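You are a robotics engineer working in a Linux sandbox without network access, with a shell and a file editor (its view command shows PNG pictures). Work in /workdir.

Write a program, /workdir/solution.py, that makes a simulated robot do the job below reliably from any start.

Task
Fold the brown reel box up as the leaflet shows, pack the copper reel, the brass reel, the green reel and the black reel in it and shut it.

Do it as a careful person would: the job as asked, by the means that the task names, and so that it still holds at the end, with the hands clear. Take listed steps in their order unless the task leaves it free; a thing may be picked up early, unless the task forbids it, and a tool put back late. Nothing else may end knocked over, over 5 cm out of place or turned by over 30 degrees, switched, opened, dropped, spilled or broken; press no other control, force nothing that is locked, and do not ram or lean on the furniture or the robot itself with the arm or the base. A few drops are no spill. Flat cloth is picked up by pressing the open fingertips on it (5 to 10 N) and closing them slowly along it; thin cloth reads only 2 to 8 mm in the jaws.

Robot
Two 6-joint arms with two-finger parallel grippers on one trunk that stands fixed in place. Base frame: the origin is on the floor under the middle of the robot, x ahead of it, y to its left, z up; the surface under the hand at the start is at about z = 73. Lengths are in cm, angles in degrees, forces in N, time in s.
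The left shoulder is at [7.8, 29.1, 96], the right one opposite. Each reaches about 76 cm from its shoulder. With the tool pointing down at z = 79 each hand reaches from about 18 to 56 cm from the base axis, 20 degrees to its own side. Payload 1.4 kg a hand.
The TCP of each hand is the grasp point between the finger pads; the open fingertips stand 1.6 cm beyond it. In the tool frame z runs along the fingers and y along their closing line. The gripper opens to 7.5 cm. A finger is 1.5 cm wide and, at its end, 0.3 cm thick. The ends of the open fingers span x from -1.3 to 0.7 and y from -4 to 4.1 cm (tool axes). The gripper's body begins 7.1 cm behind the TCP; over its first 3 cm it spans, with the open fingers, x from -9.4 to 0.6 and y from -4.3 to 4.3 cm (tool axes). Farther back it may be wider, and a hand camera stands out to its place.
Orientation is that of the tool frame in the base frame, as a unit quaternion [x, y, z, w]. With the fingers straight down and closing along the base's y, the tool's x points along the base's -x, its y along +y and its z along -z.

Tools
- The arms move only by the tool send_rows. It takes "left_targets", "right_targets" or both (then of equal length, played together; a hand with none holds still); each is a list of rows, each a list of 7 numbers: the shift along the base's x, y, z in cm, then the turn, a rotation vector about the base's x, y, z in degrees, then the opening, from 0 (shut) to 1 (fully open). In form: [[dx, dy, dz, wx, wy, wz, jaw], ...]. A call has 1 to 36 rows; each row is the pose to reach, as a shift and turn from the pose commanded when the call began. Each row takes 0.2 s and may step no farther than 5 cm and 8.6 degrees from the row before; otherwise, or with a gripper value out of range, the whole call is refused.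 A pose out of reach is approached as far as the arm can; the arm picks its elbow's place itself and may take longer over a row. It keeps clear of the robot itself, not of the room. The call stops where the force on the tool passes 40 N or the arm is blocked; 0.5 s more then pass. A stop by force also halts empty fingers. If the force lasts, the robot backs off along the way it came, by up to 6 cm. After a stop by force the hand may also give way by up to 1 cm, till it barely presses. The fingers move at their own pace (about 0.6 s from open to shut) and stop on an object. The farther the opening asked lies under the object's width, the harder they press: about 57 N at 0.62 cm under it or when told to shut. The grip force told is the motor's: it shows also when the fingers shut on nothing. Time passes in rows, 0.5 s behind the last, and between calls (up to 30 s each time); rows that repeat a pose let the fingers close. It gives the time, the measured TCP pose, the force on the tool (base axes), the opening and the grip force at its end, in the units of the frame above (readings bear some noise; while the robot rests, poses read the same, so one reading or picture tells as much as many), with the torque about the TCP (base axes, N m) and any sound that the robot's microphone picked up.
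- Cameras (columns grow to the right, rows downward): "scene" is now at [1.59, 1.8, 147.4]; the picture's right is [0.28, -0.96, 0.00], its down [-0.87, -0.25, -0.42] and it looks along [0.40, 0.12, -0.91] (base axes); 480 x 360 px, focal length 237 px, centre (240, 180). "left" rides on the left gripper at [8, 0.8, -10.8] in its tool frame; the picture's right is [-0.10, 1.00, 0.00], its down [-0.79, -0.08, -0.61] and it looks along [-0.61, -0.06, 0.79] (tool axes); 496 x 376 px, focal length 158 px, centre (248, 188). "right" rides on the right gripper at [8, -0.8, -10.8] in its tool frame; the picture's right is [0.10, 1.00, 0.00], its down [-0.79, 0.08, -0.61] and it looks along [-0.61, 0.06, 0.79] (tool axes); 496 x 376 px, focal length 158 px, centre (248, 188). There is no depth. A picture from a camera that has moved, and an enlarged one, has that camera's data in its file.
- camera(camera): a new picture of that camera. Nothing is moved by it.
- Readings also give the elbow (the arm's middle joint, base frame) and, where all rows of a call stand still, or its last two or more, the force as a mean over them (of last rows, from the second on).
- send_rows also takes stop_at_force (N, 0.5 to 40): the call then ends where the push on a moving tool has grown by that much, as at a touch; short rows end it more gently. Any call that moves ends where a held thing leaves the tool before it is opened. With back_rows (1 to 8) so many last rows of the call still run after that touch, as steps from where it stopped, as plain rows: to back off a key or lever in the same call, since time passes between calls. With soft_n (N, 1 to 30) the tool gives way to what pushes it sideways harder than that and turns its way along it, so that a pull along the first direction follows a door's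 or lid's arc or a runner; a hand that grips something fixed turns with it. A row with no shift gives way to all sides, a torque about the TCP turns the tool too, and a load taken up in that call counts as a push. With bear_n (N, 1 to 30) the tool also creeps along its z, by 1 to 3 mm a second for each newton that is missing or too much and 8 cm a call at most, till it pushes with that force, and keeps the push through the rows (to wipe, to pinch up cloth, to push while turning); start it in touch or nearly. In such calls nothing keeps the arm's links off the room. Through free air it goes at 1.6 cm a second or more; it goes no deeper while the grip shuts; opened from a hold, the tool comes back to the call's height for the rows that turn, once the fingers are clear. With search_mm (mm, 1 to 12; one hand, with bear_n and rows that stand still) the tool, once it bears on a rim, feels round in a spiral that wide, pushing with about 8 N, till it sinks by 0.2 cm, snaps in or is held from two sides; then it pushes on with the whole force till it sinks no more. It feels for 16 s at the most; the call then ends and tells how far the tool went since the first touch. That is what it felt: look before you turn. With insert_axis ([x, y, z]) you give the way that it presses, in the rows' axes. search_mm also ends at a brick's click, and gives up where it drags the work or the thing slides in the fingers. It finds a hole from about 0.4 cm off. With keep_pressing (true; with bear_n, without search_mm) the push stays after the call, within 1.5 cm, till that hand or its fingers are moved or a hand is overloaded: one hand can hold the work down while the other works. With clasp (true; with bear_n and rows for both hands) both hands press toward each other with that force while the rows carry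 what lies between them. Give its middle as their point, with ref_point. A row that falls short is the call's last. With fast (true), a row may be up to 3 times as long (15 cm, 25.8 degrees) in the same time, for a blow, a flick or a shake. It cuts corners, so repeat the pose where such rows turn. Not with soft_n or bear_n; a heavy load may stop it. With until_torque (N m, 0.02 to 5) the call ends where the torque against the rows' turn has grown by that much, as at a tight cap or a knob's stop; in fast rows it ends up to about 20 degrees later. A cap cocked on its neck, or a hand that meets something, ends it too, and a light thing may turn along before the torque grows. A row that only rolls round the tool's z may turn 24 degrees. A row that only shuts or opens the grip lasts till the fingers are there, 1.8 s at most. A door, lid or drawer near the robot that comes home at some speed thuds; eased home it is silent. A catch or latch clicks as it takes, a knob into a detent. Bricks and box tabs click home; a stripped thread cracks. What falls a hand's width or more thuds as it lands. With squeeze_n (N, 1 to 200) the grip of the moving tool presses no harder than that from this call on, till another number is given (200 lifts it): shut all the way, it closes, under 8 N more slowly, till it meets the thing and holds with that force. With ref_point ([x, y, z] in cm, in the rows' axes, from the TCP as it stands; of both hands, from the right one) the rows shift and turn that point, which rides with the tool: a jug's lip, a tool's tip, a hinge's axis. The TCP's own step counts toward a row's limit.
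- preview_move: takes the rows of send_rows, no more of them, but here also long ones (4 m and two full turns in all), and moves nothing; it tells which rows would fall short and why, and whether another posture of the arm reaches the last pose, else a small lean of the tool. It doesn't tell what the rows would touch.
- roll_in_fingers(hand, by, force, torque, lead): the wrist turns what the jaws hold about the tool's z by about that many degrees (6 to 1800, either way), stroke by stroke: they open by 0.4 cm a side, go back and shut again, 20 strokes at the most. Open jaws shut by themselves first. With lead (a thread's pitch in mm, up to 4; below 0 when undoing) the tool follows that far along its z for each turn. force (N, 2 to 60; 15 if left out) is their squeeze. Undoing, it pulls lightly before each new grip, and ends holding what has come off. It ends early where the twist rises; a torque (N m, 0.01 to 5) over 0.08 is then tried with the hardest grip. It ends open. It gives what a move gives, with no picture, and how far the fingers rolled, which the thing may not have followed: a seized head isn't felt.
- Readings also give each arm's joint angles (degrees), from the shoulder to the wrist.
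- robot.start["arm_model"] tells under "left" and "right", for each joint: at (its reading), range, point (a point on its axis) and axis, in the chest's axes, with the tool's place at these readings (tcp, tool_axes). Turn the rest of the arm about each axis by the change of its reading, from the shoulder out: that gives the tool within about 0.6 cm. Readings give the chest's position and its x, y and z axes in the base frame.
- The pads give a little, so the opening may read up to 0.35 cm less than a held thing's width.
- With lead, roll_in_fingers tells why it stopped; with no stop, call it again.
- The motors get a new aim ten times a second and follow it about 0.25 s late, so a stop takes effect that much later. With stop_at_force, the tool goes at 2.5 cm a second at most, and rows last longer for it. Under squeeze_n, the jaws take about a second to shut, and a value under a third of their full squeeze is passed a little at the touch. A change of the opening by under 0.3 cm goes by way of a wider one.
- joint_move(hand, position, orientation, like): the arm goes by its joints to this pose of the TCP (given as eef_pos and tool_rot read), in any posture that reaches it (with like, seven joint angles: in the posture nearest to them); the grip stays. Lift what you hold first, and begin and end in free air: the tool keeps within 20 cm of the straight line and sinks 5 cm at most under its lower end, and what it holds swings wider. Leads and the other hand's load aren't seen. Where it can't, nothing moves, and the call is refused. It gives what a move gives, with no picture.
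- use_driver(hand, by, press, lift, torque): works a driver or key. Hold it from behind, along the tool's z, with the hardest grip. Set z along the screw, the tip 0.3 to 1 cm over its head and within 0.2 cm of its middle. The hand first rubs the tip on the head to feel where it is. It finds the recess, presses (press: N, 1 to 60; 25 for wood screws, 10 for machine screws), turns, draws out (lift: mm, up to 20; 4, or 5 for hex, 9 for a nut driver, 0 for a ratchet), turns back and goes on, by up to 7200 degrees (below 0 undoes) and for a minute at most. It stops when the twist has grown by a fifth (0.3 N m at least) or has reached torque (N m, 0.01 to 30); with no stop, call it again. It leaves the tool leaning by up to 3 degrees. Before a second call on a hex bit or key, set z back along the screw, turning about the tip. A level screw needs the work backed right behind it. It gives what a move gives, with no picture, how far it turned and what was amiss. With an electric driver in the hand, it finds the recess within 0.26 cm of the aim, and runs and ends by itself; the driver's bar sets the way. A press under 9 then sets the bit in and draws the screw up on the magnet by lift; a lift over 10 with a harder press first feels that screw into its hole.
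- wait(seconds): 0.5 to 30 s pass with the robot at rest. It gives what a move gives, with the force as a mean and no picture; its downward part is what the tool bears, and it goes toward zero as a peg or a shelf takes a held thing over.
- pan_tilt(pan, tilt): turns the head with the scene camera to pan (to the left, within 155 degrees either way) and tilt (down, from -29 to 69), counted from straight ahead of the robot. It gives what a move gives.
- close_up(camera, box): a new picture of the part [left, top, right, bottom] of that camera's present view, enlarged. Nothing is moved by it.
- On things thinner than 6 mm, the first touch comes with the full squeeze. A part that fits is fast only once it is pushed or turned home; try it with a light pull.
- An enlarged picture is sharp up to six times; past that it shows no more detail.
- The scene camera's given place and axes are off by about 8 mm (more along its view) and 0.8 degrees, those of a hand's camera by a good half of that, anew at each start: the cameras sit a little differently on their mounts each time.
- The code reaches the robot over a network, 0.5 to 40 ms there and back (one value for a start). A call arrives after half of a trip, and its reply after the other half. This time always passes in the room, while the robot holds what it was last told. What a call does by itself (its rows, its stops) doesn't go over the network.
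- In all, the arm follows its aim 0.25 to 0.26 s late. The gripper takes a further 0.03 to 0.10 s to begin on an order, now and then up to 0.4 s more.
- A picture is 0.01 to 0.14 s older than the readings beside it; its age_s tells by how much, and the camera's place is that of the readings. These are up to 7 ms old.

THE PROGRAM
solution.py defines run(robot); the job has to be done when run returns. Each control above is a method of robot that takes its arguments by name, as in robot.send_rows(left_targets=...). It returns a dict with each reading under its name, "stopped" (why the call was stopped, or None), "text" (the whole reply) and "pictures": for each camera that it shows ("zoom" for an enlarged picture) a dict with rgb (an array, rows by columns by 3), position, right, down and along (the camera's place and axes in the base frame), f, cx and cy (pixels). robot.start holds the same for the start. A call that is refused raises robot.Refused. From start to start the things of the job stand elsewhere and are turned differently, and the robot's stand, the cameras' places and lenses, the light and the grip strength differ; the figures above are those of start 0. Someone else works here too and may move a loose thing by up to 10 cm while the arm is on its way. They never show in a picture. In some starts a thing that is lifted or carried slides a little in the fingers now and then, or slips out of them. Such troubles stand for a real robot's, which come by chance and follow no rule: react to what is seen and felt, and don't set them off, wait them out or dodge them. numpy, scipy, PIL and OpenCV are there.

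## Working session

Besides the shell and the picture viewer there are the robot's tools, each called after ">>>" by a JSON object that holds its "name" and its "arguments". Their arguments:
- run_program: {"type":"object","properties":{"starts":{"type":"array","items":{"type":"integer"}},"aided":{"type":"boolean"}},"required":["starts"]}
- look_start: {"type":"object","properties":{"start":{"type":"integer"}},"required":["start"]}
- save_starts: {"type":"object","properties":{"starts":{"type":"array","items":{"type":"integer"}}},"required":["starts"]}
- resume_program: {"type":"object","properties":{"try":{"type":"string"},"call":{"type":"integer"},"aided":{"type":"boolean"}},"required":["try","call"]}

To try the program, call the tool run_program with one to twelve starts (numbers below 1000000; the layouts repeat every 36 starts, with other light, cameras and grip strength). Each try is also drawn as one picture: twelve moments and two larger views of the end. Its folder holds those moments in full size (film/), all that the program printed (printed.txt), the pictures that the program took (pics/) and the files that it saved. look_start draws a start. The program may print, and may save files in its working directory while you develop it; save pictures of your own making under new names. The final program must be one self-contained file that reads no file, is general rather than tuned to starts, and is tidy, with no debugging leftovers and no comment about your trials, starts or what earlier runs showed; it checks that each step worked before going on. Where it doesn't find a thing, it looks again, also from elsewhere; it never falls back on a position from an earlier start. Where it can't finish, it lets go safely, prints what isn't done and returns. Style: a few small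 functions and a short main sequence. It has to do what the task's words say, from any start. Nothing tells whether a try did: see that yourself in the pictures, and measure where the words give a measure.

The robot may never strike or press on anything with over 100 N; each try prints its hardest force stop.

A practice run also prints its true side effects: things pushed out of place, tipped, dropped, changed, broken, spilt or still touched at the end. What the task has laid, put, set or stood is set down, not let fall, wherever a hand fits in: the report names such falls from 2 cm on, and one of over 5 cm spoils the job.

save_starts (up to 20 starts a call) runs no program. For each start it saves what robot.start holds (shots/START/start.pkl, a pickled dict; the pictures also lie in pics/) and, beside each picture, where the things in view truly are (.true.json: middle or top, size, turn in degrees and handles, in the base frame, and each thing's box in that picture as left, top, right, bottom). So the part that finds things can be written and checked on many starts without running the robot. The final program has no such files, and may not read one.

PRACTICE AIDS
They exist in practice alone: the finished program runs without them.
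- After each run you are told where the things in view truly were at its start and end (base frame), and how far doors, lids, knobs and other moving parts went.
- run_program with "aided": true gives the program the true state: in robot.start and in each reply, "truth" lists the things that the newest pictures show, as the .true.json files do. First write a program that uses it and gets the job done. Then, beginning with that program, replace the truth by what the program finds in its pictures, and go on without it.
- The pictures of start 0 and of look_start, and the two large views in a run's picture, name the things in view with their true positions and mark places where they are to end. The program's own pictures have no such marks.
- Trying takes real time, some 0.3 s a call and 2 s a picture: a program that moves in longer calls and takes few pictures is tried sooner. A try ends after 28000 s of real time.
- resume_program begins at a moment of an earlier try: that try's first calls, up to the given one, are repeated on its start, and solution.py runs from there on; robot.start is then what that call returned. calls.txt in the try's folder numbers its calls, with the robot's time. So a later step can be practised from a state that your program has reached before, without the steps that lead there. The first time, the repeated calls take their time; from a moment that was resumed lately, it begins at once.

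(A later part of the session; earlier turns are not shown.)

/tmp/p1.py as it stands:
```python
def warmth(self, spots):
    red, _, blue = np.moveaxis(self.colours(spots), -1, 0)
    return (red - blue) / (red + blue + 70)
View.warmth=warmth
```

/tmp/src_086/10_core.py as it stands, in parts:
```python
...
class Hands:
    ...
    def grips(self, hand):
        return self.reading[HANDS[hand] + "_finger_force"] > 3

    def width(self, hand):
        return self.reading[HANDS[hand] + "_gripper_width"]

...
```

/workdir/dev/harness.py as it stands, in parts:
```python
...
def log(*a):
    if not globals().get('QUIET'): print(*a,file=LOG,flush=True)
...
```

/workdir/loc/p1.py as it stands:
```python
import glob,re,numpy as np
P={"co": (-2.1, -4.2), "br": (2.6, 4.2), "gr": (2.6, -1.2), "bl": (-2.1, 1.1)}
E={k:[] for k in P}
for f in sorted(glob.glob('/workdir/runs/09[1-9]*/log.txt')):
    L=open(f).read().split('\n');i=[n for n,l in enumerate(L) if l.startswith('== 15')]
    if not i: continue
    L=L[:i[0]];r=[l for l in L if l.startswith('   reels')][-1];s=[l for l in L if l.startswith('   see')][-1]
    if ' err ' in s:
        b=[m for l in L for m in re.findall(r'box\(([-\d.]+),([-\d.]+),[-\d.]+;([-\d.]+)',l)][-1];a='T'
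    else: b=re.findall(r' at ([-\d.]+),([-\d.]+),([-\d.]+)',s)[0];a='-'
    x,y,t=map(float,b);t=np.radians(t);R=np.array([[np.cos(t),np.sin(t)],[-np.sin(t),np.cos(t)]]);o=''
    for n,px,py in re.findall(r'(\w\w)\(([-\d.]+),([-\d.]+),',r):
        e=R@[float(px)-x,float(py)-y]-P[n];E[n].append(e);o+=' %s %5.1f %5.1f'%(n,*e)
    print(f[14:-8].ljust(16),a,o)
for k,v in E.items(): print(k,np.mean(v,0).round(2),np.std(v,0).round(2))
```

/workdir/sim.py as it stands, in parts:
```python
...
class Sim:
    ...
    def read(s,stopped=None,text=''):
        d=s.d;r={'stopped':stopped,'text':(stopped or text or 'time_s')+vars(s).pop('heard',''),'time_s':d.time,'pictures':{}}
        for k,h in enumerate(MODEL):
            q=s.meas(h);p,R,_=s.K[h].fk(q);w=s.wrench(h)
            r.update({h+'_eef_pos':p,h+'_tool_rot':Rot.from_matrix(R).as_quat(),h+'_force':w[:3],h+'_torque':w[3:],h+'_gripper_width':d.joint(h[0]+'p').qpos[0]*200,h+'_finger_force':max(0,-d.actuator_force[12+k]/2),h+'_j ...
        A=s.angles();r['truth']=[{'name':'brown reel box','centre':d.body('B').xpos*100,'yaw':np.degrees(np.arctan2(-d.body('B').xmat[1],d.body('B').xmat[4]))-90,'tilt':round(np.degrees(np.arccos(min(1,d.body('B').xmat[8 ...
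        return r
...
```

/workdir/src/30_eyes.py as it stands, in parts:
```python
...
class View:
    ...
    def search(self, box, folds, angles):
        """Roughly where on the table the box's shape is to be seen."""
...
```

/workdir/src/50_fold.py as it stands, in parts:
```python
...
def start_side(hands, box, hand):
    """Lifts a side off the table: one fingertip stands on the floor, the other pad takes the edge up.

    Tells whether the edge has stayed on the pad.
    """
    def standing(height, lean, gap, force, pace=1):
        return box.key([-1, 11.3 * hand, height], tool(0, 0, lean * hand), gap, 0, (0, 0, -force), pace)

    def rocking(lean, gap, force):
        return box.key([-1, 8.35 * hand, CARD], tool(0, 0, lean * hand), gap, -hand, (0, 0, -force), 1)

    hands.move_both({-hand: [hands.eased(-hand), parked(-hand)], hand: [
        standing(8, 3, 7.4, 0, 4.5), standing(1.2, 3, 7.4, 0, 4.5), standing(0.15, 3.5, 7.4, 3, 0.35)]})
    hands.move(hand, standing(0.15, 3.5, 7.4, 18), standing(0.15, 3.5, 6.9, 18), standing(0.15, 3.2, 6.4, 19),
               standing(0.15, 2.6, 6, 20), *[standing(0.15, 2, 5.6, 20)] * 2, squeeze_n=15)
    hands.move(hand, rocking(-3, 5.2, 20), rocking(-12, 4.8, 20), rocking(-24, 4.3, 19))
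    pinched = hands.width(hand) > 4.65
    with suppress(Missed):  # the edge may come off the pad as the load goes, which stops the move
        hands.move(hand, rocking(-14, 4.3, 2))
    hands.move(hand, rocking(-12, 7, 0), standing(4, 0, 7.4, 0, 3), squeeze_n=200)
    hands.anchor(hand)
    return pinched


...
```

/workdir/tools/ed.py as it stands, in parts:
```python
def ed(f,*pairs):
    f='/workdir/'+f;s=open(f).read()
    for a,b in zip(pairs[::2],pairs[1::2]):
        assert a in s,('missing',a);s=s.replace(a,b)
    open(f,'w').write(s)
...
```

```bash
cd /workdir && cat > loc/p6.py <<'E'
import glob,re,numpy as np
R=[]
for f in sorted(glob.glob('/workdir/runs/0[6-9]*/log.txt')+glob.glob('/workdir/runs/1*/log.txt')):
    if int(f[14:17])<65: continue
    L=open(f).read().split('\n')
    for i,l in enumerate(L):
        if l.startswith('   see fold_side') and 'start_side' in L[i-1] and 'start_side' in L[i-5]:
            h=re.search(r'\|(\w)',L[i-3])[1];w=re.search(r' w([\d.]+)(?:/(\d+))?',L[i-3]);w2=re.search(r' w([\d.]+)(?:/(\d+))?',L[i-2]);w3=re.search(r' w([\d.]+)',L[i-1]);a=re.search(h.upper()+r'S=(-?\d+)/(\w+)',l)
            nx='again'
            if i+2<len(L) and 'raise_side' in L[i+1]:
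                t='\n'.join(L[i+1:i+10]).split('==')[0];nx='FAIL' if 'MISSED' in t else 'ok'
            R.append((float(w[1]),int(w[2] or 0),int(w2[2] or 0),float(w3[1]),a[1],a[2].replace('nan','-'),nx))
R.sort();print(len(R))
print(' | '.join('%.2f/%d,%d %.1f %s/%s %s'%r for r in R if r[0]>4.5 and (r[0]<4.95 or r[1]<2 or r[-1]!='ok')))
print('low:',sorted(int(r[4]) for r in R if r[0]<=4.5),[r for r in R if r[0]<=4.5 and r[-1]!='again']);print('high',sorted(int(r[4]) for r in R if r[0]>=4.95))
E
python3 loc/p6.py
```

```text
149
4.52/0,0 7.4 9/- again | 4.53/0,0 7.1 4/10 again | 4.53/0,0 7.4 10/11 again | 4.53/15,5 7.4 19/- again | 4.54/0,0 7.1 10/- again | 4.54/0,0 7.2 11/- again | 4.54/0,0 7.4 11/- again | 4.54/0,1 7.4 10/10 again | 4.56/0,0 7.2 10/10 again | 4.56/0,0 7.4 10/- again | 4.57/0,0 7.4 2/- again | 4.61/12,4 7.2 17/- again | 4.64/0,0 7.1 6/- again | 4.65/0,0 7.4 5/0 again | 4.65/4,5 7.4 12/17 ok | 4.67/5,4 7.4 5/- ok | 4.67/9,0 7.1 9/- ok | 4.67/13,0 7.2 8/- ok | 4.68/15,6 7.2 14/- ok | 4.69/5,6 7.4 16/16 ok | 4.69/15,3 7.2 10/12 ok | 4.69/15,6 7.2 12/- ok | 4.69/16,4 7.1 4/- ok | 4.69/17,0 7.4 7/- ok | 4.70/0,0 7.2 8/- FAIL | 4.70/5,3 7.4 14/16 ok | 4.70/11,4 7.2 14/- ok | 4.70/13,4 7.2 14/- ok | 4.70/13,4 7.2 15/- ok | 4.70/14,0 7.4 2/- ok | 4.70/14,0 7.4 10/- ok | 4.70/16,5 7.4 2/14 ok | 4.71/13,2 7.2 12/16 ok | 4.71/14,5 7.2 14/- ok | 4.71/15,3 7.4 18/- ok | 4.72/9,4 7.1 17/- ok | 4.73/5,4 7.2 13/- ok | 4.74/7,3 7.2 12/- ok | 4.74/14,2 7.4 5/16 ok | 4.75/5,5 7.3 2/- ok | 4.75/11,6 7.2 13/- ok | 4.76/11,4 7.3 12/- ok | 4.77/0,0 7.1 9/- FAIL | 4.77/2,4 7.2 15/- ok | 4.77/11,5 7.4 15/16 ok | 4.78/0,0 7.4 10/10 ok | 4.79/5,4 7.4 15/- ok | 4.81/7,6 7.4 17/- ok | 4.82/4,4 7.4 16/- ok | 4.83/3,5 7.2 7/- ok | 4.84/4,5 7.4 12/15 ok | 4.85/5,3 7.2 19/- ok | 4.86/0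,0 7.4 5/- ok | 4.87/6,0 7.5 9/- ok | 4.88/0,0 7.2 9/11 ok | 4.89/0,0 7.4 11/- ok | 4.89/5,5 7.2 1/- ok | 4.90/5,0 7.2 7/9 ok | 4.90/5,0 7.4 7/- ok | 4.91/4,5 7.4 13/- ok | 4.91/6,6 7.4 12/- ok | 4.92/5,4 7.1 15/17 ok | 4.95/0,0 7.4 12/12 ok | 5.01/0,0 7.2 8/6 ok | 5.11/0,0 7.1 7/8 ok | 5.16/0,0 7.4 11/11 ok | 5.23/0,0 7.2 9/- ok | 5.28/0,0 7.1 11/- ok | 5.32/0,0 7.4 9/- ok | 5.37/0,0 7.4 10/11 ok | 5.41/0,0 7.4 9/- ok | 5.43/0,0 7.2 14/- ok | 5.43/0,0 7.2 2/- ok
low: [-4, 0, 1, 2, 3, 3, 3, 4, 4, 4, 5, 5, 5, 6, 6, 6, 6, 6, 7, 7, 7, 8, 9, 9, 9, 9, 9, 10, 10, 10, 10, 10, 10, 10, 11, 11, 11, 11, 12, 15, 15, 16, 20] [(4.5, 12, 4, 7.43, '20', '-', 'ok')]
high [0, 1, 1, 2, 2, 2, 4, 7, 7, 8, 8, 8, 8, 8, 9, 9, 9, 9, 9, 9, 9, 10, 10, 10, 10, 10, 10, 11, 11, 11, 11, 12, 12, 12, 13, 14, 14, 14, 15, 15, 15, 16, 16, 20]
```

```bash
cd /workdir && cat >> loc/p6.py <<'E'
print('LOWF',[r for r in R if r[0]<=4.5 and r[1]]);print('HIGHF',' | '.join('%.2f/%d,%d %.1f %s/%s %s'%r for r in R if r[0]>=4.95 and r[1]));print(sum(r[1]>0 for r in R))
E
python3 loc/p6.py | tail -3
```

```text
LOWF [(4.5, 12, 4, 7.43, '20', '-', 'ok')]
HIGHF 4.96/6,0 7.2 8/- ok | 5.00/6,0 7.4 10/- ok | 5.02/5,0 7.4 1/- ok | 5.06/5,4 7.4 15/- ok | 5.07/3,6 7.4 15/- ok | 5.12/3,6 7.1 -0/- ok | 5.12/5,5 7.4 10/14 ok | 5.13/6,6 7.4 14/17 ok | 5.14/4,0 7.4 11/- ok | 5.15/7,0 7.4 10/10 ok | 5.16/4,5 7.4 16/17 ok | 5.16/7,5 7.4 7/- ok | 5.18/5,6 7.4 14/- ok | 5.18/6,0 7.2 9/11 ok | 5.19/7,5 7.2 1/- ok | 5.20/6,4 7.4 15/- ok | 5.21/4,0 7.1 12/13 ok | 5.22/4,4 7.4 20/- ok | 5.23/4,4 7.4 16/16 ok | 5.27/5,0 7.4 8/- ok | 5.27/7,0 7.4 13/- ok | 5.28/4,0 7.2 8/- ok | 5.32/5,2 7.2 12/- ok | 5.32/7,0 7.4 2/- ok | 5.37/4,0 7.4 9/11 ok | 5.40/7,0 7.4 9/- ok | 5.44/9,0 7.1 10/12 ok | 5.52/6,0 7.2 8/11 ok | 5.72/7,0 7.2 10/- ok | 5.77/8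,0 7.4 9/- ok | 5.78/7,0 7.4 11/- ok | 5.81/9,0 7.4 2/- ok | 5.92/8,0 7.2 4/- ok
78
```

```bash
cd /workdir && PYTHONPATH=tools python3 - <<'E'
from ed import *
ed('src/50_fold.py','''pinched = hands.width(hand) > 4.65''','''pinched = hands.grips(hand) or hands.width(hand) > 4.85''')
E
python3 tools/mk2.py all
```

```text
(no output)
```

>>> {"name": "run_program", "arguments": {"starts": [401,437,414,425,417,408,406,398,411,400,405,412]}}

```text
start 401: the program ran to its end; ended at 545 s after 287 calls; force stops 0; side effects: none; picture: runs/092_start401/film.png
truly, at the start (base frame, cm): brown reel box middle [41.9, -16.9, 73.1], turned -102.0 degrees; copper reel middle [39.0, -39.4, 74.0], turned 65.0 degrees; brown reel box inside top [42.1, -16.9, 73.3], turned -102.0 degrees; brass reel middle [40.5, 11.3, 74.0], turned -147.0 degrees; green reel middle [55.1, -35.7, 74.0], turned -66.0 degrees; black reel middle [65.2, 13.7, 74.0], turned -25.0 degrees; brown reel box right front ear middle [30.4, -26.5, 73.1], turned to -0.0 degrees (shut 90.0, open 0.0); brown reel box right side middle [39.5, -28.4, 73.1], turned to 0.0 degrees (shut 90.0, open 0.0); brown reel box front wall middle [32.9, -15.0, 73.1], turned to -0.0 degrees (shut 90.0, open 0.0); brown reel box wall top middle [30.1, -14.4, 73.1], turned to -0.0 degrees (shut 90.0, open 0.0); brown reel box inner wall middle [27.3, -13.8, 73.1], turned to -0.0 degrees (shut 90.0, open 0.0); brown reel box right back ear middle [48.5, -30.3, 73.1], turned to 0.0 degrees (shut 90.0, open 0.0); brown reel box back wall middle [50.9, -18.8, 73.1], turned to -0.0 degrees (shut 90.0, open 0.0); brown reel box left front ear middle [35.3, -3.6, 73.1], turned to -0.0 degrees (shut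 90.0, open 0.0); brown reel box left side middle [44.3, -5.4, 73.1], turned to 0.0 degrees (shut 90.0, open 0.0); brown reel box right lid wing middle [57.5, -31.0, 73.1], turned to 0.0 degrees (shut 90.0, open 0.0)
truly, at the end (base frame, cm): brown reel box middle [36.4, -2.6, 73.1], turned 9.0 degrees; black reel middle [35.2, -4.4, 74.3], turned 73.0 degrees; wire guide middle [38.5, -72.5, 74.8], turned -90.0 degrees; slide block middle [53.0, -48.5, 73.8], turned 0.0 degrees; clamp bar middle [31.5, -77.0, 73.6], turned 0.0 degrees; wire guide middle [38.5, -78.0, 74.8], turned -90.0 degrees; axle pin middle [39.4, -84.5, 76.3], turned -90.0 degrees; steel thumb nut middle [31.5, -85.5, 73.7], turned -90.0 degrees; axle pin middle [43.2, -84.5, 76.3], turned -90.0 degrees; axle pin middle [47.0, -84.5, 76.3], turned -90.0 degrees; pin rack middle [47.0, -84.5, 74.3], turned -90.0 degrees; axle pin middle [50.8, -84.5, 76.3], turned -90.0 degrees; brown reel box wall top middle [37.3, -8.9, 78.3], turned to 85.3 degrees (shut 90.0, open 0.0); brown reel box front wall middle [37.4, -9.2, 75.7], turned to 89.4 degrees (shut 90.0, open 0.0)
truly, parts that move: brown reel box right front ear turns from 90 (shut) to 0 (open) degrees: -0 at the start, -29.5 to 143 on the way, 89.6 at the end; brown reel box right side turns from 90 (shut) to 0 (open) degrees: 0 at the start, 0 to 147.2 on the way, 89.4 at the end; brown reel box front wall turns from 90 (shut) to 0 (open) degrees: -0 at the start, -0 to 90.3 on the way, 89.4 at the end; brown reel box wall top turns from 90 (shut) to 0 (open) degrees: -0 at the start, -0.1 to 90.4 on the way, 85.3 at the end; brown reel box inner wall turns from 90 (shut) to 0 (open) degrees: -0 at the start, -0 to 110.4 on the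 way, 93.9 at the end; brown reel box right back ear turns from 90 (shut) to 0 (open) degrees: 0 at the start, -29.4 to 148.8 on the way, 89.4 at the end; brown reel box back wall turns from 90 (shut) to 0 (open) degrees: -0 at the start, -9.4 to 90.5 on the way, 87.4 at the end; brown reel box left front ear turns from 90 (shut) to 0 (open) degrees: -0 at the start, -22.6 to 142.1 on the way, 89.6 at the end
True []

start 437: the program ran to its end; ended at 517 s after 275 calls; force stops 0; side effects: none; picture: runs/092_start437/film.png
truly, at the start (base frame, cm): brown reel box middle [41.9, -16.9, 73.1], turned -102.0 degrees; copper reel middle [39.0, -39.4, 74.0], turned 65.0 degrees; brown reel box inside top [42.1, -17.0, 73.3], turned -102.0 degrees; brass reel middle [40.5, 11.3, 74.0], turned -147.0 degrees; green reel middle [55.1, -35.7, 74.0], turned -66.0 degrees; black reel middle [65.2, 13.7, 74.0], turned -25.0 degrees; brown reel box right side middle [39.5, -28.4, 73.1], turned to 0.0 degrees (shut 90.0, open 0.0); brown reel box right front ear middle [30.4, -26.5, 73.1], turned to -0.0 degrees (shut 90.0, open 0.0); brown reel box right back ear middle [48.5, -30.3, 73.1], turned to 0.0 degrees (shut 90.0, open 0.0); brown reel box front wall middle [32.9, -15.0, 73.1], turned to -0.0 degrees (shut 90.0, open 0.0); brown reel box wall top middle [30.0, -14.4, 73.1], turned to -0.0 degrees (shut 90.0, open 0.0); brown reel box inner wall middle [27.3, -13.8, 73.1], turned to -0.0 degrees (shut 90.0, open 0.0); brown reel box back wall middle [50.9, -18.8, 73.1], turned to -0.0 degrees (shut 90.0, open 0.0); brown reel box right lid wing middle [57.5, -31.1, 73.1], turned to 0.0 degrees (shut 90.0, open 0.0); brown reel box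 lid middle [59.4, -20.6, 73.1], turned to -0.0 degrees (shut 90.0, open 0.0); brown reel box left side middle [44.3, -5.5, 73.1], turned to 0.0 degrees (shut 90.0, open 0.0)
truly, at the end (base frame, cm): brown reel box middle [36.0, -2.7, 73.1], turned 7.0 degrees; black reel middle [34.9, -4.3, 74.3], turned 72.0 degrees; wire guide middle [38.5, -72.5, 74.8], turned -90.0 degrees; slide block middle [53.0, -48.5, 73.8], turned 0.0 degrees; clamp bar middle [31.5, -77.0, 73.6], turned 0.0 degrees; wire guide middle [38.5, -78.0, 74.8], turned -90.0 degrees; axle pin middle [39.4, -84.5, 76.3], turned -90.0 degrees; steel thumb nut middle [31.5, -85.5, 73.7], turned -90.0 degrees; axle pin middle [43.2, -84.5, 76.3], turned -90.0 degrees; axle pin middle [47.0, -84.5, 76.3], turned -90.0 degrees; pin rack middle [47.0, -84.5, 74.3], turned -90.0 degrees; axle pin middle [50.8, -84.5, 76.3], turned -90.0 degrees; brown reel box wall top middle [36.8, -9.0, 78.3], turned to 84.6 degrees (shut 90.0, open 0.0); brown reel box front wall middle [36.9, -9.3, 75.7], turned to 89.4 degrees (shut 90.0, open 0.0)
truly, parts that move: brown reel box right side turns from 90 (shut) to 0 (open) degrees: 0 at the start, 0 to 147 on the way, 89.7 at the end; brown reel box right front ear turns from 90 (shut) to 0 (open) degrees: -0 at the start, -28.5 to 142 on the way, 89.6 at the end; brown reel box right back ear turns from 90 (shut) to 0 (open) degrees: 0 at the start, -28.5 to 151.3 on the way, 89.4 at the end; brown reel box front wall turns from 90 (shut) to 0 (open) degrees: -0 at the start, -0 to 90.3 on the way, 89.4 at the end; brown reel box wall top turns from 90 (shut) to 0 (open) degrees: -0 at the start, -0.1 to 90.3 on the way, 84.6 at the end; brown reel box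 inner wall turns from 90 (shut) to 0 (open) degrees: -0 at the start, -0 to 109.9 on the way, 94.6 at the end; brown reel box back wall turns from 90 (shut) to 0 (open) degrees: -0 at the start, -3.5 to 90.5 on the way, 87.4 at the end; brown reel box right lid wing turns from 90 (shut) to 0 (open) degrees: 0 at the start, 0 to 172 on the way, 97.8 at the end
True []

start 414: the program ran to its end; ended at 594 s after 313 calls; force stops 1, the hardest at 40 N; side effects: none; picture: runs/092_start414/film.png
truly, at the start (base frame, cm): brown reel box middle [46.5, -13.1, 73.1], turned -95.0 degrees; copper reel middle [58.7, -30.1, 74.0], turned -158.0 degrees; brown reel box inside top [46.7, -13.2, 73.3], turned -95.0 degrees; brass reel middle [66.3, 11.6, 74.0], turned -110.0 degrees; green reel middle [31.8, -37.1, 74.0], turned 86.0 degrees; black reel middle [46.5, 11.7, 74.0], turned 93.0 degrees; brown reel box right front ear middle [36.2, -23.9, 73.1], turned to -0.0 degrees (shut 90.0, open 0.0); brown reel box wall top middle [34.5, -12.0, 73.1], turned to -0.0 degrees (shut 90.0, open 0.0); brown reel box inner wall middle [31.6, -11.7, 73.1], turned to -0.0 degrees (shut 90.0, open 0.0); brown reel box front wall middle [37.3, -12.3, 73.1], turned to -0.0 degrees (shut 90.0, open 0.0); brown reel box right side middle [45.4, -24.8, 73.1], turned to 0.0 degrees (shut 90.0, open 0.0); brown reel box right back ear middle [54.5, -25.7, 73.1], turned to 0.0 degrees (shut 90.0, open 0.0); brown reel box left front ear middle [38.4, -0.6, 73.1], turned to -0.0 degrees (shut 90.0, open 0.0); brown reel box back wall middle [55.7, -14.0, 73.1], turned to -0.0 degrees (shut 90.0, open 0.0); brown reel box left side middle [47.6, -1.5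, 73.1], turned to 0.0 degrees (shut 90.0, open 0.0); brown reel box right lid wing middle [63.7, -25.4, 73.1], turned to 0.0 degrees (shut 90.0, open 0.0)
truly, at the end (base frame, cm): brown reel box middle [35.8, -2.6, 73.1], turned 8.0 degrees; brown reel box inside top [35.7, -2.4, 73.3], turned 8.0 degrees; brass reel middle [31.0, -0.3, 74.3], turned 3.0 degrees; green reel middle [37.0, 0.2, 74.3], turned 167.0 degrees; black reel middle [34.6, -4.6, 74.3], turned -169.0 degrees; wire guide middle [43.5, -72.5, 74.8], turned -90.0 degrees; clamp bar middle [36.5, -77.0, 73.6], turned 0.0 degrees; slide block middle [58.0, -48.5, 73.8], turned 0.0 degrees; wire guide middle [43.5, -78.0, 74.8], turned -90.0 degrees; steel thumb nut middle [36.5, -85.5, 73.7], turned -90.0 degrees; axle pin middle [44.4, -84.5, 76.3], turned -90.0 degrees; axle pin middle [48.2, -84.5, 76.3], turned -90.0 degrees; brown reel box wall top middle [36.6, -8.9, 78.3], turned to 85.8 degrees (shut 90.0, open 0.0); brown reel box front wall middle [36.7, -9.2, 75.7], turned to 89.5 degrees (shut 90.0, open 0.0); axle pin middle [52.0, -84.5, 76.3], turned -90.0 degrees
truly, parts that move: brown reel box right front ear turns from 90 (shut) to 0 (open) degrees: -0 at the start, -27.4 to 139.3 on the way, 89.6 at the end; brown reel box wall top turns from 90 (shut) to 0 (open) degrees: -0 at the start, -0 to 93.7 on the way, 85.8 at the end; brown reel box inner wall turns from 90 (shut) to 0 (open) degrees: -0 at the start, -0 to 110.3 on the way, 93.4 at the end; brown reel box front wall turns from 90 (shut) to 0 (open) degrees: -0 at the start, -0 to 90.4 on the way, 89.5 at the end; brown reel box right side turns from 90 (shut) to 0 (open) degrees: 0 at the start, 0 to 146.2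 on the way, 89.5 at the end; brown reel box right back ear turns from 90 (shut) to 0 (open) degrees: 0 at the start, -27.4 to 152 on the way, 89.6 at the end; brown reel box left front ear turns from 90 (shut) to 0 (open) degrees: -0 at the start, -26.1 to 141.9 on the way, 89.6 at the end; brown reel box back wall turns from 90 (shut) to 0 (open) degrees: -0 at the start, -5 to 90.5 on the way, 89.2 at the end
True ['8:stopped in row 6 (left hand)', '8:the wing does not stand']

start 425: the program ran to its end; ended at 407 s after 216 calls; force stops 0; side effects: none; picture: runs/092_start425/film.png
truly, at the start (base frame, cm): brown reel box middle [30.9, -12.7, 73.1], turned -82.0 degrees; copper reel middle [21.6, -33.0, 74.0], turned -81.0 degrees; brown reel box inside top [31.1, -12.7, 73.3], turned -82.0 degrees; brass reel middle [51.9, 12.5, 74.0], turned 102.0 degrees; green reel middle [42.2, -32.8, 74.0], turned 31.0 degrees; black reel middle [43.2, 14.0, 74.0], turned -96.0 degrees; brown reel box left side middle [29.3, -1.1, 73.1], turned to 0.0 degrees (shut 90.0, open 0.0); brown reel box right side middle [32.5, -24.4, 73.1], turned to 0.0 degrees (shut 90.0, open 0.0); brown reel box right front ear middle [23.3, -25.6, 73.1], turned to -0.0 degrees (shut 90.0, open 0.0); brown reel box left front ear middle [20.2, -2.4, 73.1], turned to -0.0 degrees (shut 90.0, open 0.0); brown reel box left back ear middle [38.4, 0.1, 73.1], turned to 0.0 degrees (shut 90.0, open 0.0); brown reel box right back ear middle [41.6, -23.1, 73.1], turned to 0.0 degrees (shut 90.0, open 0.0); brown reel box front wall middle [21.8, -14.0, 73.1], turned to -0.0 degrees (shut 90.0, open 0.0); slide block middle [43.0, -43.5, 73.8], turned 0.0 degrees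; brown reel box back wall middle [40.1, -11.5, 73.1], turned to -0.0 degrees (shut 90.0, open 0.0); brown reel box wall top middle [18.9, -14.4, 73.1], turned to -0.0 degrees (shut 90.0, open 0.0)
truly, at the end (base frame, cm): brown reel box middle [31.2, -4.5, 73.1], turned -90.0 degrees; copper reel middle [21.6, -33.0, 74.0], turned -81.0 degrees; brown reel box inside top [31.3, -4.5, 73.3], turned -90.0 degrees; brass reel middle [49.9, 19.8, 74.0], turned 102.0 degrees; green reel middle [42.2, -32.8, 74.0], turned 31.0 degrees; black reel middle [36.8, 16.9, 74.0], turned -96.0 degrees; brown reel box right side middle [31.2, -13.7, 75.7], turned to 89.0 degrees (shut 90.0, open 0.0); brown reel box right back ear middle [37.6, -10.8, 75.7], turned to 88.5 degrees (shut 90.0, open 0.0); slide block middle [43.0, -43.5, 73.8], turned 0.0 degrees; brown reel box wall top middle [24.8, -4.5, 78.3], turned to 80.4 degrees (shut 90.0, open 0.0); brown reel box left side middle [31.2, 4.7, 75.7], turned to 89.0 degrees (shut 90.0, open 0.0); brown reel box inner wall middle [25.2, -4.5, 75.9], turned to 98.7 degrees (shut 90.0, open 0.0); brown reel box front wall middle [24.5, -4.5, 75.7], turned to 89.5 degrees (shut 90.0, open 0.0); brown reel box right lid wing middle [49.4, -15.1, 73.2], turned to 0.0 degrees (shut 90.0, open 0.0); brown reel box left back ear middle [37.6, 1.8, 75.7], turned to 88.5 degrees (shut 90.0, open 0.0); brown reel box back wall middle [40.4, -4.5, 73.2], turned to 0.0 degrees (shut 90.0, open 0.0)
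truly, parts that move: brown reel box left side turns from 90 (shut) to 0 (open) degrees: 0 at the start, -0.1 to 144.1 on the way, 89 at the end; brown reel box right side turns from 90 (shut) to 0 (open) degrees: 0 at the start, 0 to 144.5 on the way, 89 at the end; brown reel box right front ear turns from 90 (shut) to 0 (open) degrees: -0 at the start, -22.6 to 135.8 on the way, 89.6 at the end; brown reel box left front ear turns from 90 (shut) to 0 (open) degrees: -0 at the start, -21.7 to 141.8 on the way, 89.6 at the end; brown reel box left back ear turns from 90 (shut) to 0 (open) degrees: 0 at the start, -21.6 to 152.7 on the way, 88.5 at the end; brown reel box right back ear turns from 90 (shut) to 0 (open) degrees: 0 at the start, -22.6 to 152.5 on the way, 88.5 at the end; brown reel box front wall turns from 90 (shut) to 0 (open) degrees: -0 at the start, -0 to 90.5 on the way, 89.5 at the end; brown reel box back wall turns from 90 (shut) to 0 (open) degrees: -0 at the start, -10.4 to 44.5 on the way, 0 at the end
False ['9:the panel is not in the jaws', '9:the panel is not in the jaws', '9:the panel is not in the jaws']

start 417: the program ran to its end; ended at 508 s after 272 calls; force stops 0; side effects: none; picture: runs/092_start417/film.png
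truly, at the start (base frame, cm): brown reel box middle [34.9, -12.4, 73.1], turned -77.0 degrees; copper reel middle [38.1, -29.6, 74.0], turned 135.0 degrees; brown reel box inside top [35.0, -12.4, 73.3], turned -77.0 degrees; brass reel middle [28.0, 12.0, 74.0], turned 171.0 degrees; green reel middle [54.1, -27.1, 74.0], turned 130.0 degrees; black reel middle [54.1, 13.2, 74.0], turned 40.0 degrees; brown reel box right front ear middle [28.5, -25.9, 73.1], turned to -0.0 degrees (shut 90.0, open 0.0); brown reel box right side middle [37.5, -23.8, 73.1], turned to 0.0 degrees (shut 90.0, open 0.0); brown reel box left side middle [32.2, -1.0, 73.1], turned to 0.0 degrees (shut 90.0, open 0.0); brown reel box left back ear middle [41.1, 1.1, 73.1], turned to 0.0 degrees (shut 90.0, open 0.0); brown reel box front wall middle [25.9, -14.5, 73.1], turned to -0.0 degrees (shut 90.0, open 0.0); brown reel box wall top middle [23.1, -15.2, 73.1], turned to -0.0 degrees (shut 90.0, open 0.0); brown reel box inner wall middle [20.3, -15.9, 73.1], turned to -0.0 degrees (shut 90.0, open 0.0); brown reel box left front ear middle [23.2, -3.2, 73.1], turned to -0.0 degrees (shut 90.0, open 0.0); brown reel box right back ear middle [46.5, -21.7, 73.1], turned to 0.0 degrees (shut 90.0, open 0.0); brown reel box left lid wing middle [50.2, 2.1, 73.1], turned to 0.0 degrees (shut 90.0, open 0.0)
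truly, at the end (base frame, cm): brown reel box middle [35.9, -2.0, 73.1], turned 8.0 degrees; black reel middle [34.7, -4.0, 74.3], turned 138.0 degrees; wire guide middle [33.5, -67.5, 74.8], turned -90.0 degrees; slide block middle [48.0, -43.5, 73.8], turned 0.0 degrees; clamp bar middle [26.5, -72.0, 73.6], turned 0.0 degrees; wire guide middle [33.5, -73.0, 74.8], turned -90.0 degrees; axle pin middle [34.4, -79.5, 76.3], turned -90.0 degrees; axle pin middle [38.2, -79.5, 76.3], turned -90.0 degrees; steel thumb nut middle [26.5, -80.5, 73.7], turned -90.0 degrees; axle pin middle [42.0, -79.5, 76.3], turned -90.0 degrees; pin rack middle [42.0, -79.5, 74.3], turned -90.0 degrees; axle pin middle [45.8, -79.5, 76.3], turned -90.0 degrees; axle pin middle [49.6, -79.5, 76.3], turned -90.0 degrees; grooved roller middle [33.0, -87.5, 73.7], turned -90.0 degrees; grooved roller middle [41.6, -87.5, 73.7], turned -90.0 degrees; brown reel box wall top middle [36.7, -8.3, 78.3], turned to 85.4 degrees (shut 90.0, open 0.0)
truly, parts that move: brown reel box right front ear turns from 90 (shut) to 0 (open) degrees: -0 at the start, -14.1 to 139.7 on the way, 89.6 at the end; brown reel box right side turns from 90 (shut) to 0 (open) degrees: 0 at the start, 0 to 141.4 on the way, 89 at the end; brown reel box left side turns from 90 (shut) to 0 (open) degrees: 0 at the start, -0.1 to 142.3 on the way, 89 at the end; brown reel box left back ear turns from 90 (shut) to 0 (open) degrees: 0 at the start, -16.5 to 152.5 on the way, 89.5 at the end; brown reel box front wall turns from 90 (shut) to 0 (open) degrees: -0 at the start, -0 to 90.3 on the way, 89.5 at the end; brown reel box wall top turns from 90 (shut) to 0 (open) degrees: -0 at the start, -0 to 90.9 on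 the way, 85.4 at the end; brown reel box inner wall turns from 90 (shut) to 0 (open) degrees: -0 at the start, -0 to 110.4 on the way, 93.8 at the end; brown reel box left front ear turns from 90 (shut) to 0 (open) degrees: -0 at the start, -16.6 to 142.9 on the way, 89.6 at the end
True []

start 408: the program ran to its end; ended at 579 s after 316 calls; force stops 0; side effects: none; picture: runs/092_start408/film.png
truly, at the start (base frame, cm): brown reel box middle [43.1, 6.1, 73.1], turned 70.0 degrees; copper reel middle [41.2, -28.1, 74.0], turned 94.0 degrees; brown reel box inside top [42.9, 6.1, 73.3], turned 70.0 degrees; brass reel middle [37.8, 29.2, 74.0], turned 169.0 degrees; green reel middle [43.7, -15.9, 74.0], turned 38.0 degrees; black reel middle [53.9, 24.6, 74.0], turned 78.0 degrees; brown reel box left back ear middle [30.5, -1.8, 73.1], turned to 0.0 degrees (shut 90.0, open 0.0); brown reel box left side middle [39.1, -5.0, 73.1], turned to 0.0 degrees (shut 90.0, open 0.0); brown reel box right back ear middle [38.4, 20.2, 73.1], turned to 0.0 degrees (shut 90.0, open 0.0); brown reel box right lid wing middle [29.5, 22.2, 73.1], turned to 0.0 degrees (shut 90.0, open 0.0); brown reel box left lid wing middle [22.4, 2.3, 73.1], turned to 0.0 degrees (shut 90.0, open 0.0); brown reel box left front ear middle [47.8, -8.1, 73.1], turned to -0.0 degrees (shut 90.0, open 0.0); brown reel box lid middle [26.2, 12.1, 73.1], turned to -0.0 degrees (shut 90.0, open 0.0); brown reel box back wall middle [34.4, 9.2, 73.1], turned to -0.0 degrees (shut 90.0, open 0.0); brown reel box right side middle [47.1, 17.1, 73.1], turned to -0.0 degrees (shut 90.0, open 0.0); brown reel box lid flap middle [18.5, 14.9, 73.1], turned to -0.0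 degrees (shut 90.0, open 0.0)
truly, at the end (base frame, cm): brown reel box middle [36.1, -1.8, 73.1], turned 8.0 degrees; black reel middle [34.5, -4.1, 74.3], turned -155.0 degrees; clamp bar middle [36.5, -62.0, 73.6], turned 0.0 degrees; wire guide middle [43.5, -57.5, 74.8], turned -90.0 degrees; wire guide middle [43.5, -63.0, 74.8], turned -90.0 degrees; steel thumb nut middle [36.5, -70.5, 73.7], turned -90.0 degrees; axle pin middle [44.4, -69.5, 76.3], turned -90.0 degrees; axle pin middle [48.2, -69.5, 76.3], turned -90.0 degrees; pin rack middle [52.0, -69.5, 74.3], turned -90.0 degrees; grooved roller middle [43.0, -77.5, 73.7], turned -90.0 degrees; slide block middle [58.0, -33.5, 73.8], turned 0.0 degrees; grooved roller middle [51.6, -77.5, 73.7], turned -90.0 degrees; grooved roller middle [47.3, -84.1, 73.7], turned -90.0 degrees
truly, parts that move: brown reel box left back ear turns from 90 (shut) to 0 (open) degrees: 0 at the start, -18.3 to 152.4 on the way, 89.5 at the end; brown reel box left side turns from 90 (shut) to 0 (open) degrees: 0 at the start, 0 to 142.9 on the way, 89 at the end; brown reel box right back ear turns from 90 (shut) to 0 (open) degrees: 0 at the start, -26.3 to 152.8 on the way, 89.5 at the end; brown reel box right lid wing turns from 90 (shut) to 0 (open) degrees: 0 at the start, 0 to 163.2 on the way, 92.3 at the end; brown reel box left lid wing turns from 90 (shut) to 0 (open) degrees: 0 at the start, 0 to 166.2 on the way, 93.6 at the end; brown reel box left front ear turns from 90 (shut) to 0 (open) degrees: -0 at the start, -18.3 to 140.1 on the way, 89.6 at the end; brown reel box lid turns from 90 (shut) to 0 (open) degrees: -0 at the start, -8.2 to 91.4 on the way, 91.4 at the end; brown reel box back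 wall turns from 90 (shut) to 0 (open) degrees: -0 at the start, -5.8 to 90.5 on the way, 87.5 at the end
True []

start 406: the program ran to its end; ended at 477 s after 246 calls; force stops 0; side effects: none; picture: runs/092_start406/film.png
truly, at the start (base frame, cm): brown reel box middle [40.7, -12.3, 73.1], turned -82.0 degrees; copper reel middle [36.6, -30.2, 74.0], turned 90.0 degrees; brown reel box inside top [40.9, -12.3, 73.3], turned -82.0 degrees; brass reel middle [33.7, 13.3, 74.0], turned 60.0 degrees; green reel middle [60.0, -33.3, 74.0], turned -90.0 degrees; black reel middle [59.3, 14.8, 74.0], turned -158.0 degrees; brown reel box left front ear middle [29.9, -1.9, 73.1], turned to -0.0 degrees (shut 90.0, open 0.0); brown reel box left side middle [39.1, -0.7, 73.1], turned to 0.0 degrees (shut 90.0, open 0.0); brown reel box wall top middle [28.7, -13.9, 73.1], turned to -0.0 degrees (shut 90.0, open 0.0); brown reel box front wall middle [31.6, -13.5, 73.1], turned to -0.0 degrees (shut 90.0, open 0.0); brown reel box inner wall middle [25.9, -14.3, 73.1], turned to -0.0 degrees (shut 90.0, open 0.0); brown reel box right front ear middle [33.1, -25.1, 73.1], turned to -0.0 degrees (shut 90.0, open 0.0); brown reel box left back ear middle [48.2, 0.6, 73.1], turned to 0.0 degrees (shut 90.0, open 0.0); brown reel box right side middle [42.3, -23.9, 73.1], turned to 0.0 degrees (shut 90.0, open 0.0); brown reel box back wall middle [49.8, -11.0, 73.1], turned to -0.0 degrees (shut 90.0, open 0.0); brown reel box right back ear middle [51.4, -22.6, 73.1], turned to 0.0 degrees (shut 90.0, open 0.0)
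truly, at the end (base frame, cm): brown reel box middle [35.7, -3.0, 73.1], turned 8.0 degrees; black reel middle [34.7, -5.0, 74.3], turned -62.0 degrees; wire guide middle [38.5, -67.5, 74.8], turned -90.0 degrees; clamp bar middle [31.5, -72.0, 73.6], turned 0.0 degrees; wire guide middle [38.5, -73.0, 74.8], turned -90.0 degrees; slide block middle [53.0, -43.5, 73.8], turned 0.0 degrees; axle pin middle [39.4, -79.5, 76.3], turned -90.0 degrees; steel thumb nut middle [31.5, -80.5, 73.7], turned -90.0 degrees; axle pin middle [43.2, -79.5, 76.3], turned -90.0 degrees; axle pin middle [47.0, -79.5, 76.3], turned -90.0 degrees; pin rack middle [47.0, -79.5, 74.3], turned -90.0 degrees; axle pin middle [50.8, -79.5, 76.3], turned -90.0 degrees; axle pin middle [54.6, -79.5, 76.3], turned -90.0 degrees; grooved roller middle [38.0, -87.5, 73.7], turned -90.0 degrees; brown reel box wall top middle [36.5, -9.2, 78.3], turned to 84.6 degrees (shut 90.0, open 0.0); brown reel box front wall middle [36.6, -9.6, 75.7], turned to 89.4 degrees (shut 90.0, open 0.0)
truly, parts that move: brown reel box left front ear turns from 90 (shut) to 0 (open) degrees: -0 at the start, -22.5 to 142.4 on the way, 89.6 at the end; brown reel box left side turns from 90 (shut) to 0 (open) degrees: 0 at the start, -0.1 to 144.4 on the way, 89.3 at the end; brown reel box wall top turns from 90 (shut) to 0 (open) degrees: -0 at the start, -0 to 90.4 on the way, 84.6 at the end; brown reel box front wall turns from 90 (shut) to 0 (open) degrees: -0 at the start, -0 to 90.3 on the way, 89.4 at the end; brown reel box inner wall turns from 90 (shut) to 0 (open) degrees: -0 at the start, -0 to 110.2 on the way, 94.6 at the end; brown reel box right front ear turns from 90 (shut) to 0 (open) degrees: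 -0 at the start, -19.8 to 138.8 on the way, 89.6 at the end; brown reel box left back ear turns from 90 (shut) to 0 (open) degrees: 0 at the start, -22.5 to 152.6 on the way, 89.4 at the end; brown reel box right side turns from 90 (shut) to 0 (open) degrees: 0 at the start, 0 to 143.4 on the way, 89.2 at the end
True []

start 398: the program ran to its end; ended at 523 s after 267 calls; force stops 0; side effects: none; picture: runs/092_start398/film.png
truly, at the start (base frame, cm): brown reel box middle [40.5, -13.8, 73.1], turned -62.0 degrees; copper reel middle [37.1, -37.6, 74.0], turned 97.0 degrees; brown reel box inside top [40.6, -13.7, 73.3], turned -62.0 degrees; brass reel middle [40.4, 14.5, 74.0], turned 12.0 degrees; green reel middle [48.2, -37.4, 74.0], turned -89.0 degrees; black reel middle [29.8, 12.8, 74.0], turned -148.0 degrees; brown reel box left side middle [35.0, -3.5, 73.1], turned to 0.0 degrees (shut 90.0, open 0.0); brown reel box wall top middle [29.8, -19.5, 73.1], turned to -0.0 degrees (shut 90.0, open 0.0); brown reel box inner wall middle [27.3, -20.9, 73.1], turned to -0.0 degrees (shut 90.0, open 0.0); brown reel box front wall middle [32.3, -18.2, 73.1], turned to -0.0 degrees (shut 90.0, open 0.0); brown reel box left front ear middle [26.8, -7.8, 73.1], turned to -0.0 degrees (shut 90.0, open 0.0); brown reel box right front ear middle [37.8, -28.5, 73.1], turned to -0.0 degrees (shut 90.0, open 0.0); brown reel box left back ear middle [43.1, 0.8, 73.1], turned to 0.0 degrees (shut 90.0, open 0.0); brown reel box right side middle [46.0, -24.2, 73.1], turned to 0.0 degrees (shut 90.0, open 0.0); brown reel box left lid wing middle [51.6, 4.1, 73.1], turned to 0.0 degrees (shut 90.0, open 0.0); brown reel box back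 wall middle [48.6, -9.5, 73.1], turned to -0.0 degrees (shut 90.0, open 0.0)
truly, at the end (base frame, cm): brown reel box middle [35.6, -2.4, 73.1], turned 8.0 degrees; black reel middle [34.5, -4.1, 74.3], turned -5.0 degrees; slide block middle [48.0, -48.5, 73.8], turned 0.0 degrees; wire guide middle [33.5, -72.5, 74.8], turned -90.0 degrees; clamp bar middle [26.5, -77.0, 73.6], turned 0.0 degrees; wire guide middle [33.5, -78.0, 74.8], turned -90.0 degrees; axle pin middle [34.4, -84.5, 76.3], turned -90.0 degrees; axle pin middle [38.2, -84.5, 76.3], turned -90.0 degrees; steel thumb nut middle [26.5, -85.5, 73.7], turned -90.0 degrees; axle pin middle [42.0, -84.5, 76.3], turned -90.0 degrees; pin rack middle [42.0, -84.5, 74.3], turned -90.0 degrees; axle pin middle [45.8, -84.5, 76.3], turned -90.0 degrees; axle pin middle [49.6, -84.5, 76.3], turned -90.0 degrees; brown reel box wall top middle [36.4, -8.7, 78.3], turned to 86.2 degrees (shut 90.0, open 0.0); brown reel box front wall middle [36.5, -9.0, 75.7], turned to 89.4 degrees (shut 90.0, open 0.0)
truly, parts that move: brown reel box left side turns from 90 (shut) to 0 (open) degrees: 0 at the start, -0.1 to 145 on the way, 89.9 at the end; brown reel box wall top turns from 90 (shut) to 0 (open) degrees: -0 at the start, -0 to 90.8 on the way, 86.2 at the end; brown reel box inner wall turns from 90 (shut) to 0 (open) degrees: -0 at the start, -0 to 107.9 on the way, 93 at the end; brown reel box front wall turns from 90 (shut) to 0 (open) degrees: -0 at the start, -0 to 90.3 on the way, 89.4 at the end; brown reel box left front ear turns from 90 (shut) to 0 (open) degrees: -0 at the start, -24 to 137.5 on the way, 89.6 at the end; brown reel box right front ear turns from 90 (shut) to 0 (open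) degrees: -0 at the start, -27.9 to 143 on the way, 89.6 at the end; brown reel box left back ear turns from 90 (shut) to 0 (open) degrees: 0 at the start, -23.9 to 152.8 on the way, 89.4 at the end; brown reel box right side turns from 90 (shut) to 0 (open) degrees: 0 at the start, 0 to 146.8 on the way, 89.2 at the end
True []

start 411: the program ran to its end; ended at 538 s after 286 calls; force stops 0; side effects: none; picture: runs/092_start411/film.png
truly, at the start (base frame, cm): brown reel box middle [28.3, 7.5, 73.1], turned -73.0 degrees; copper reel middle [27.1, -14.3, 74.0], turned -152.0 degrees; brown reel box inside top [28.4, 7.6, 73.3], turned -73.0 degrees; brass reel middle [37.5, 31.3, 74.0], turned -28.0 degrees; green reel middle [45.1, -12.1, 74.0], turned -75.0 degrees; black reel middle [26.1, 29.4, 74.0], turned -52.0 degrees; brown reel box left back ear middle [33.6, 21.4, 73.1], turned to 0.0 degrees (shut 90.0, open 0.0); brown reel box right front ear middle [22.8, -6.4, 73.1], turned to -0.0 degrees (shut 90.0, open 0.0); brown reel box right side middle [31.7, -3.7, 73.1], turned to 0.0 degrees (shut 90.0, open 0.0); brown reel box left side middle [24.8, 18.7, 73.1], turned to 0.0 degrees (shut 90.0, open 0.0); brown reel box left lid wing middle [42.6, 23.0, 73.1], turned to 0.0 degrees (shut 90.0, open 0.0); brown reel box back wall middle [37.1, 10.2, 73.1], turned to -0.0 degrees (shut 90.0, open 0.0); brown reel box front wall middle [19.4, 4.8, 73.1], turned to -0.0 degrees (shut 90.0, open 0.0); brown reel box right back ear middle [40.5, -1.0, 73.1], turned to 0.0 degrees (shut 90.0, open 0.0); brown reel box wall top middle [16.7, 4.0, 73.1], turned to -0.0 degrees (shut 90.0, open 0.0); brown reel box lid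 middle [45.4, 12.8, 73.1], turned to -0.0 degrees (shut 90.0, open 0.0)
truly, at the end (base frame, cm): copper reel middle [41.0, -3.6, 74.3], turned -114.0 degrees; brown reel box inside top [36.1, -2.0, 73.3], turned 7.0 degrees; green reel middle [37.3, 1.2, 74.3], turned 22.0 degrees; black reel middle [34.8, -4.5, 74.3], turned 106.0 degrees; wire guide middle [28.5, -52.5, 74.8], turned -90.0 degrees; wire guide middle [28.5, -58.0, 74.8], turned -90.0 degrees; clamp bar middle [21.5, -57.0, 73.6], turned 0.0 degrees; axle pin middle [29.4, -64.5, 76.3], turned -90.0 degrees; axle pin middle [33.2, -64.5, 76.3], turned -90.0 degrees; axle pin middle [37.0, -64.5, 76.3], turned -90.0 degrees; pin rack middle [37.0, -64.5, 74.3], turned -90.0 degrees; axle pin middle [40.8, -64.5, 76.3], turned -90.0 degrees; steel thumb nut middle [21.5, -65.5, 73.7], turned -90.0 degrees; grooved roller middle [28.0, -72.5, 73.7], turned -90.0 degrees; grooved roller middle [36.6, -72.5, 73.7], turned -90.0 degrees; slide block middle [43.0, -28.5, 73.8], turned 0.0 degrees
truly, parts that move: brown reel box left back ear turns from 90 (shut) to 0 (open) degrees: 0 at the start, -11.7 to 153.2 on the way, 89.5 at the end; brown reel box right front ear turns from 90 (shut) to 0 (open) degrees: -0 at the start, -28 to 138 on the way, 89.6 at the end; brown reel box right side turns from 90 (shut) to 0 (open) degrees: 0 at the start, -0.1 to 146.9 on the way, 89.3 at the end; brown reel box left side turns from 90 (shut) to 0 (open) degrees: 0 at the start, 0 to 140.2 on the way, 89.1 at the end; brown reel box left lid wing turns from 90 (shut) to 0 (open) degrees: 0 at the start, 0 to 170.9 on the way, 95.1 at the end; brown reel box back wall turns from 90 (shut) to 0 (open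) degrees: -0 at the start, -3.2 to 90.5 on the way, 88.5 at the end; brown reel box front wall turns from 90 (shut) to 0 (open) degrees: -0 at the start, -0 to 90.4 on the way, 89.4 at the end; brown reel box right back ear turns from 90 (shut) to 0 (open) degrees: 0 at the start, -28 to 152.6 on the way, 89.5 at the end
True []

start 400: the program ran to its end; ended at 514 s after 268 calls; force stops 1, the hardest at 40 N; side effects: none; picture: runs/092_start400/film.png
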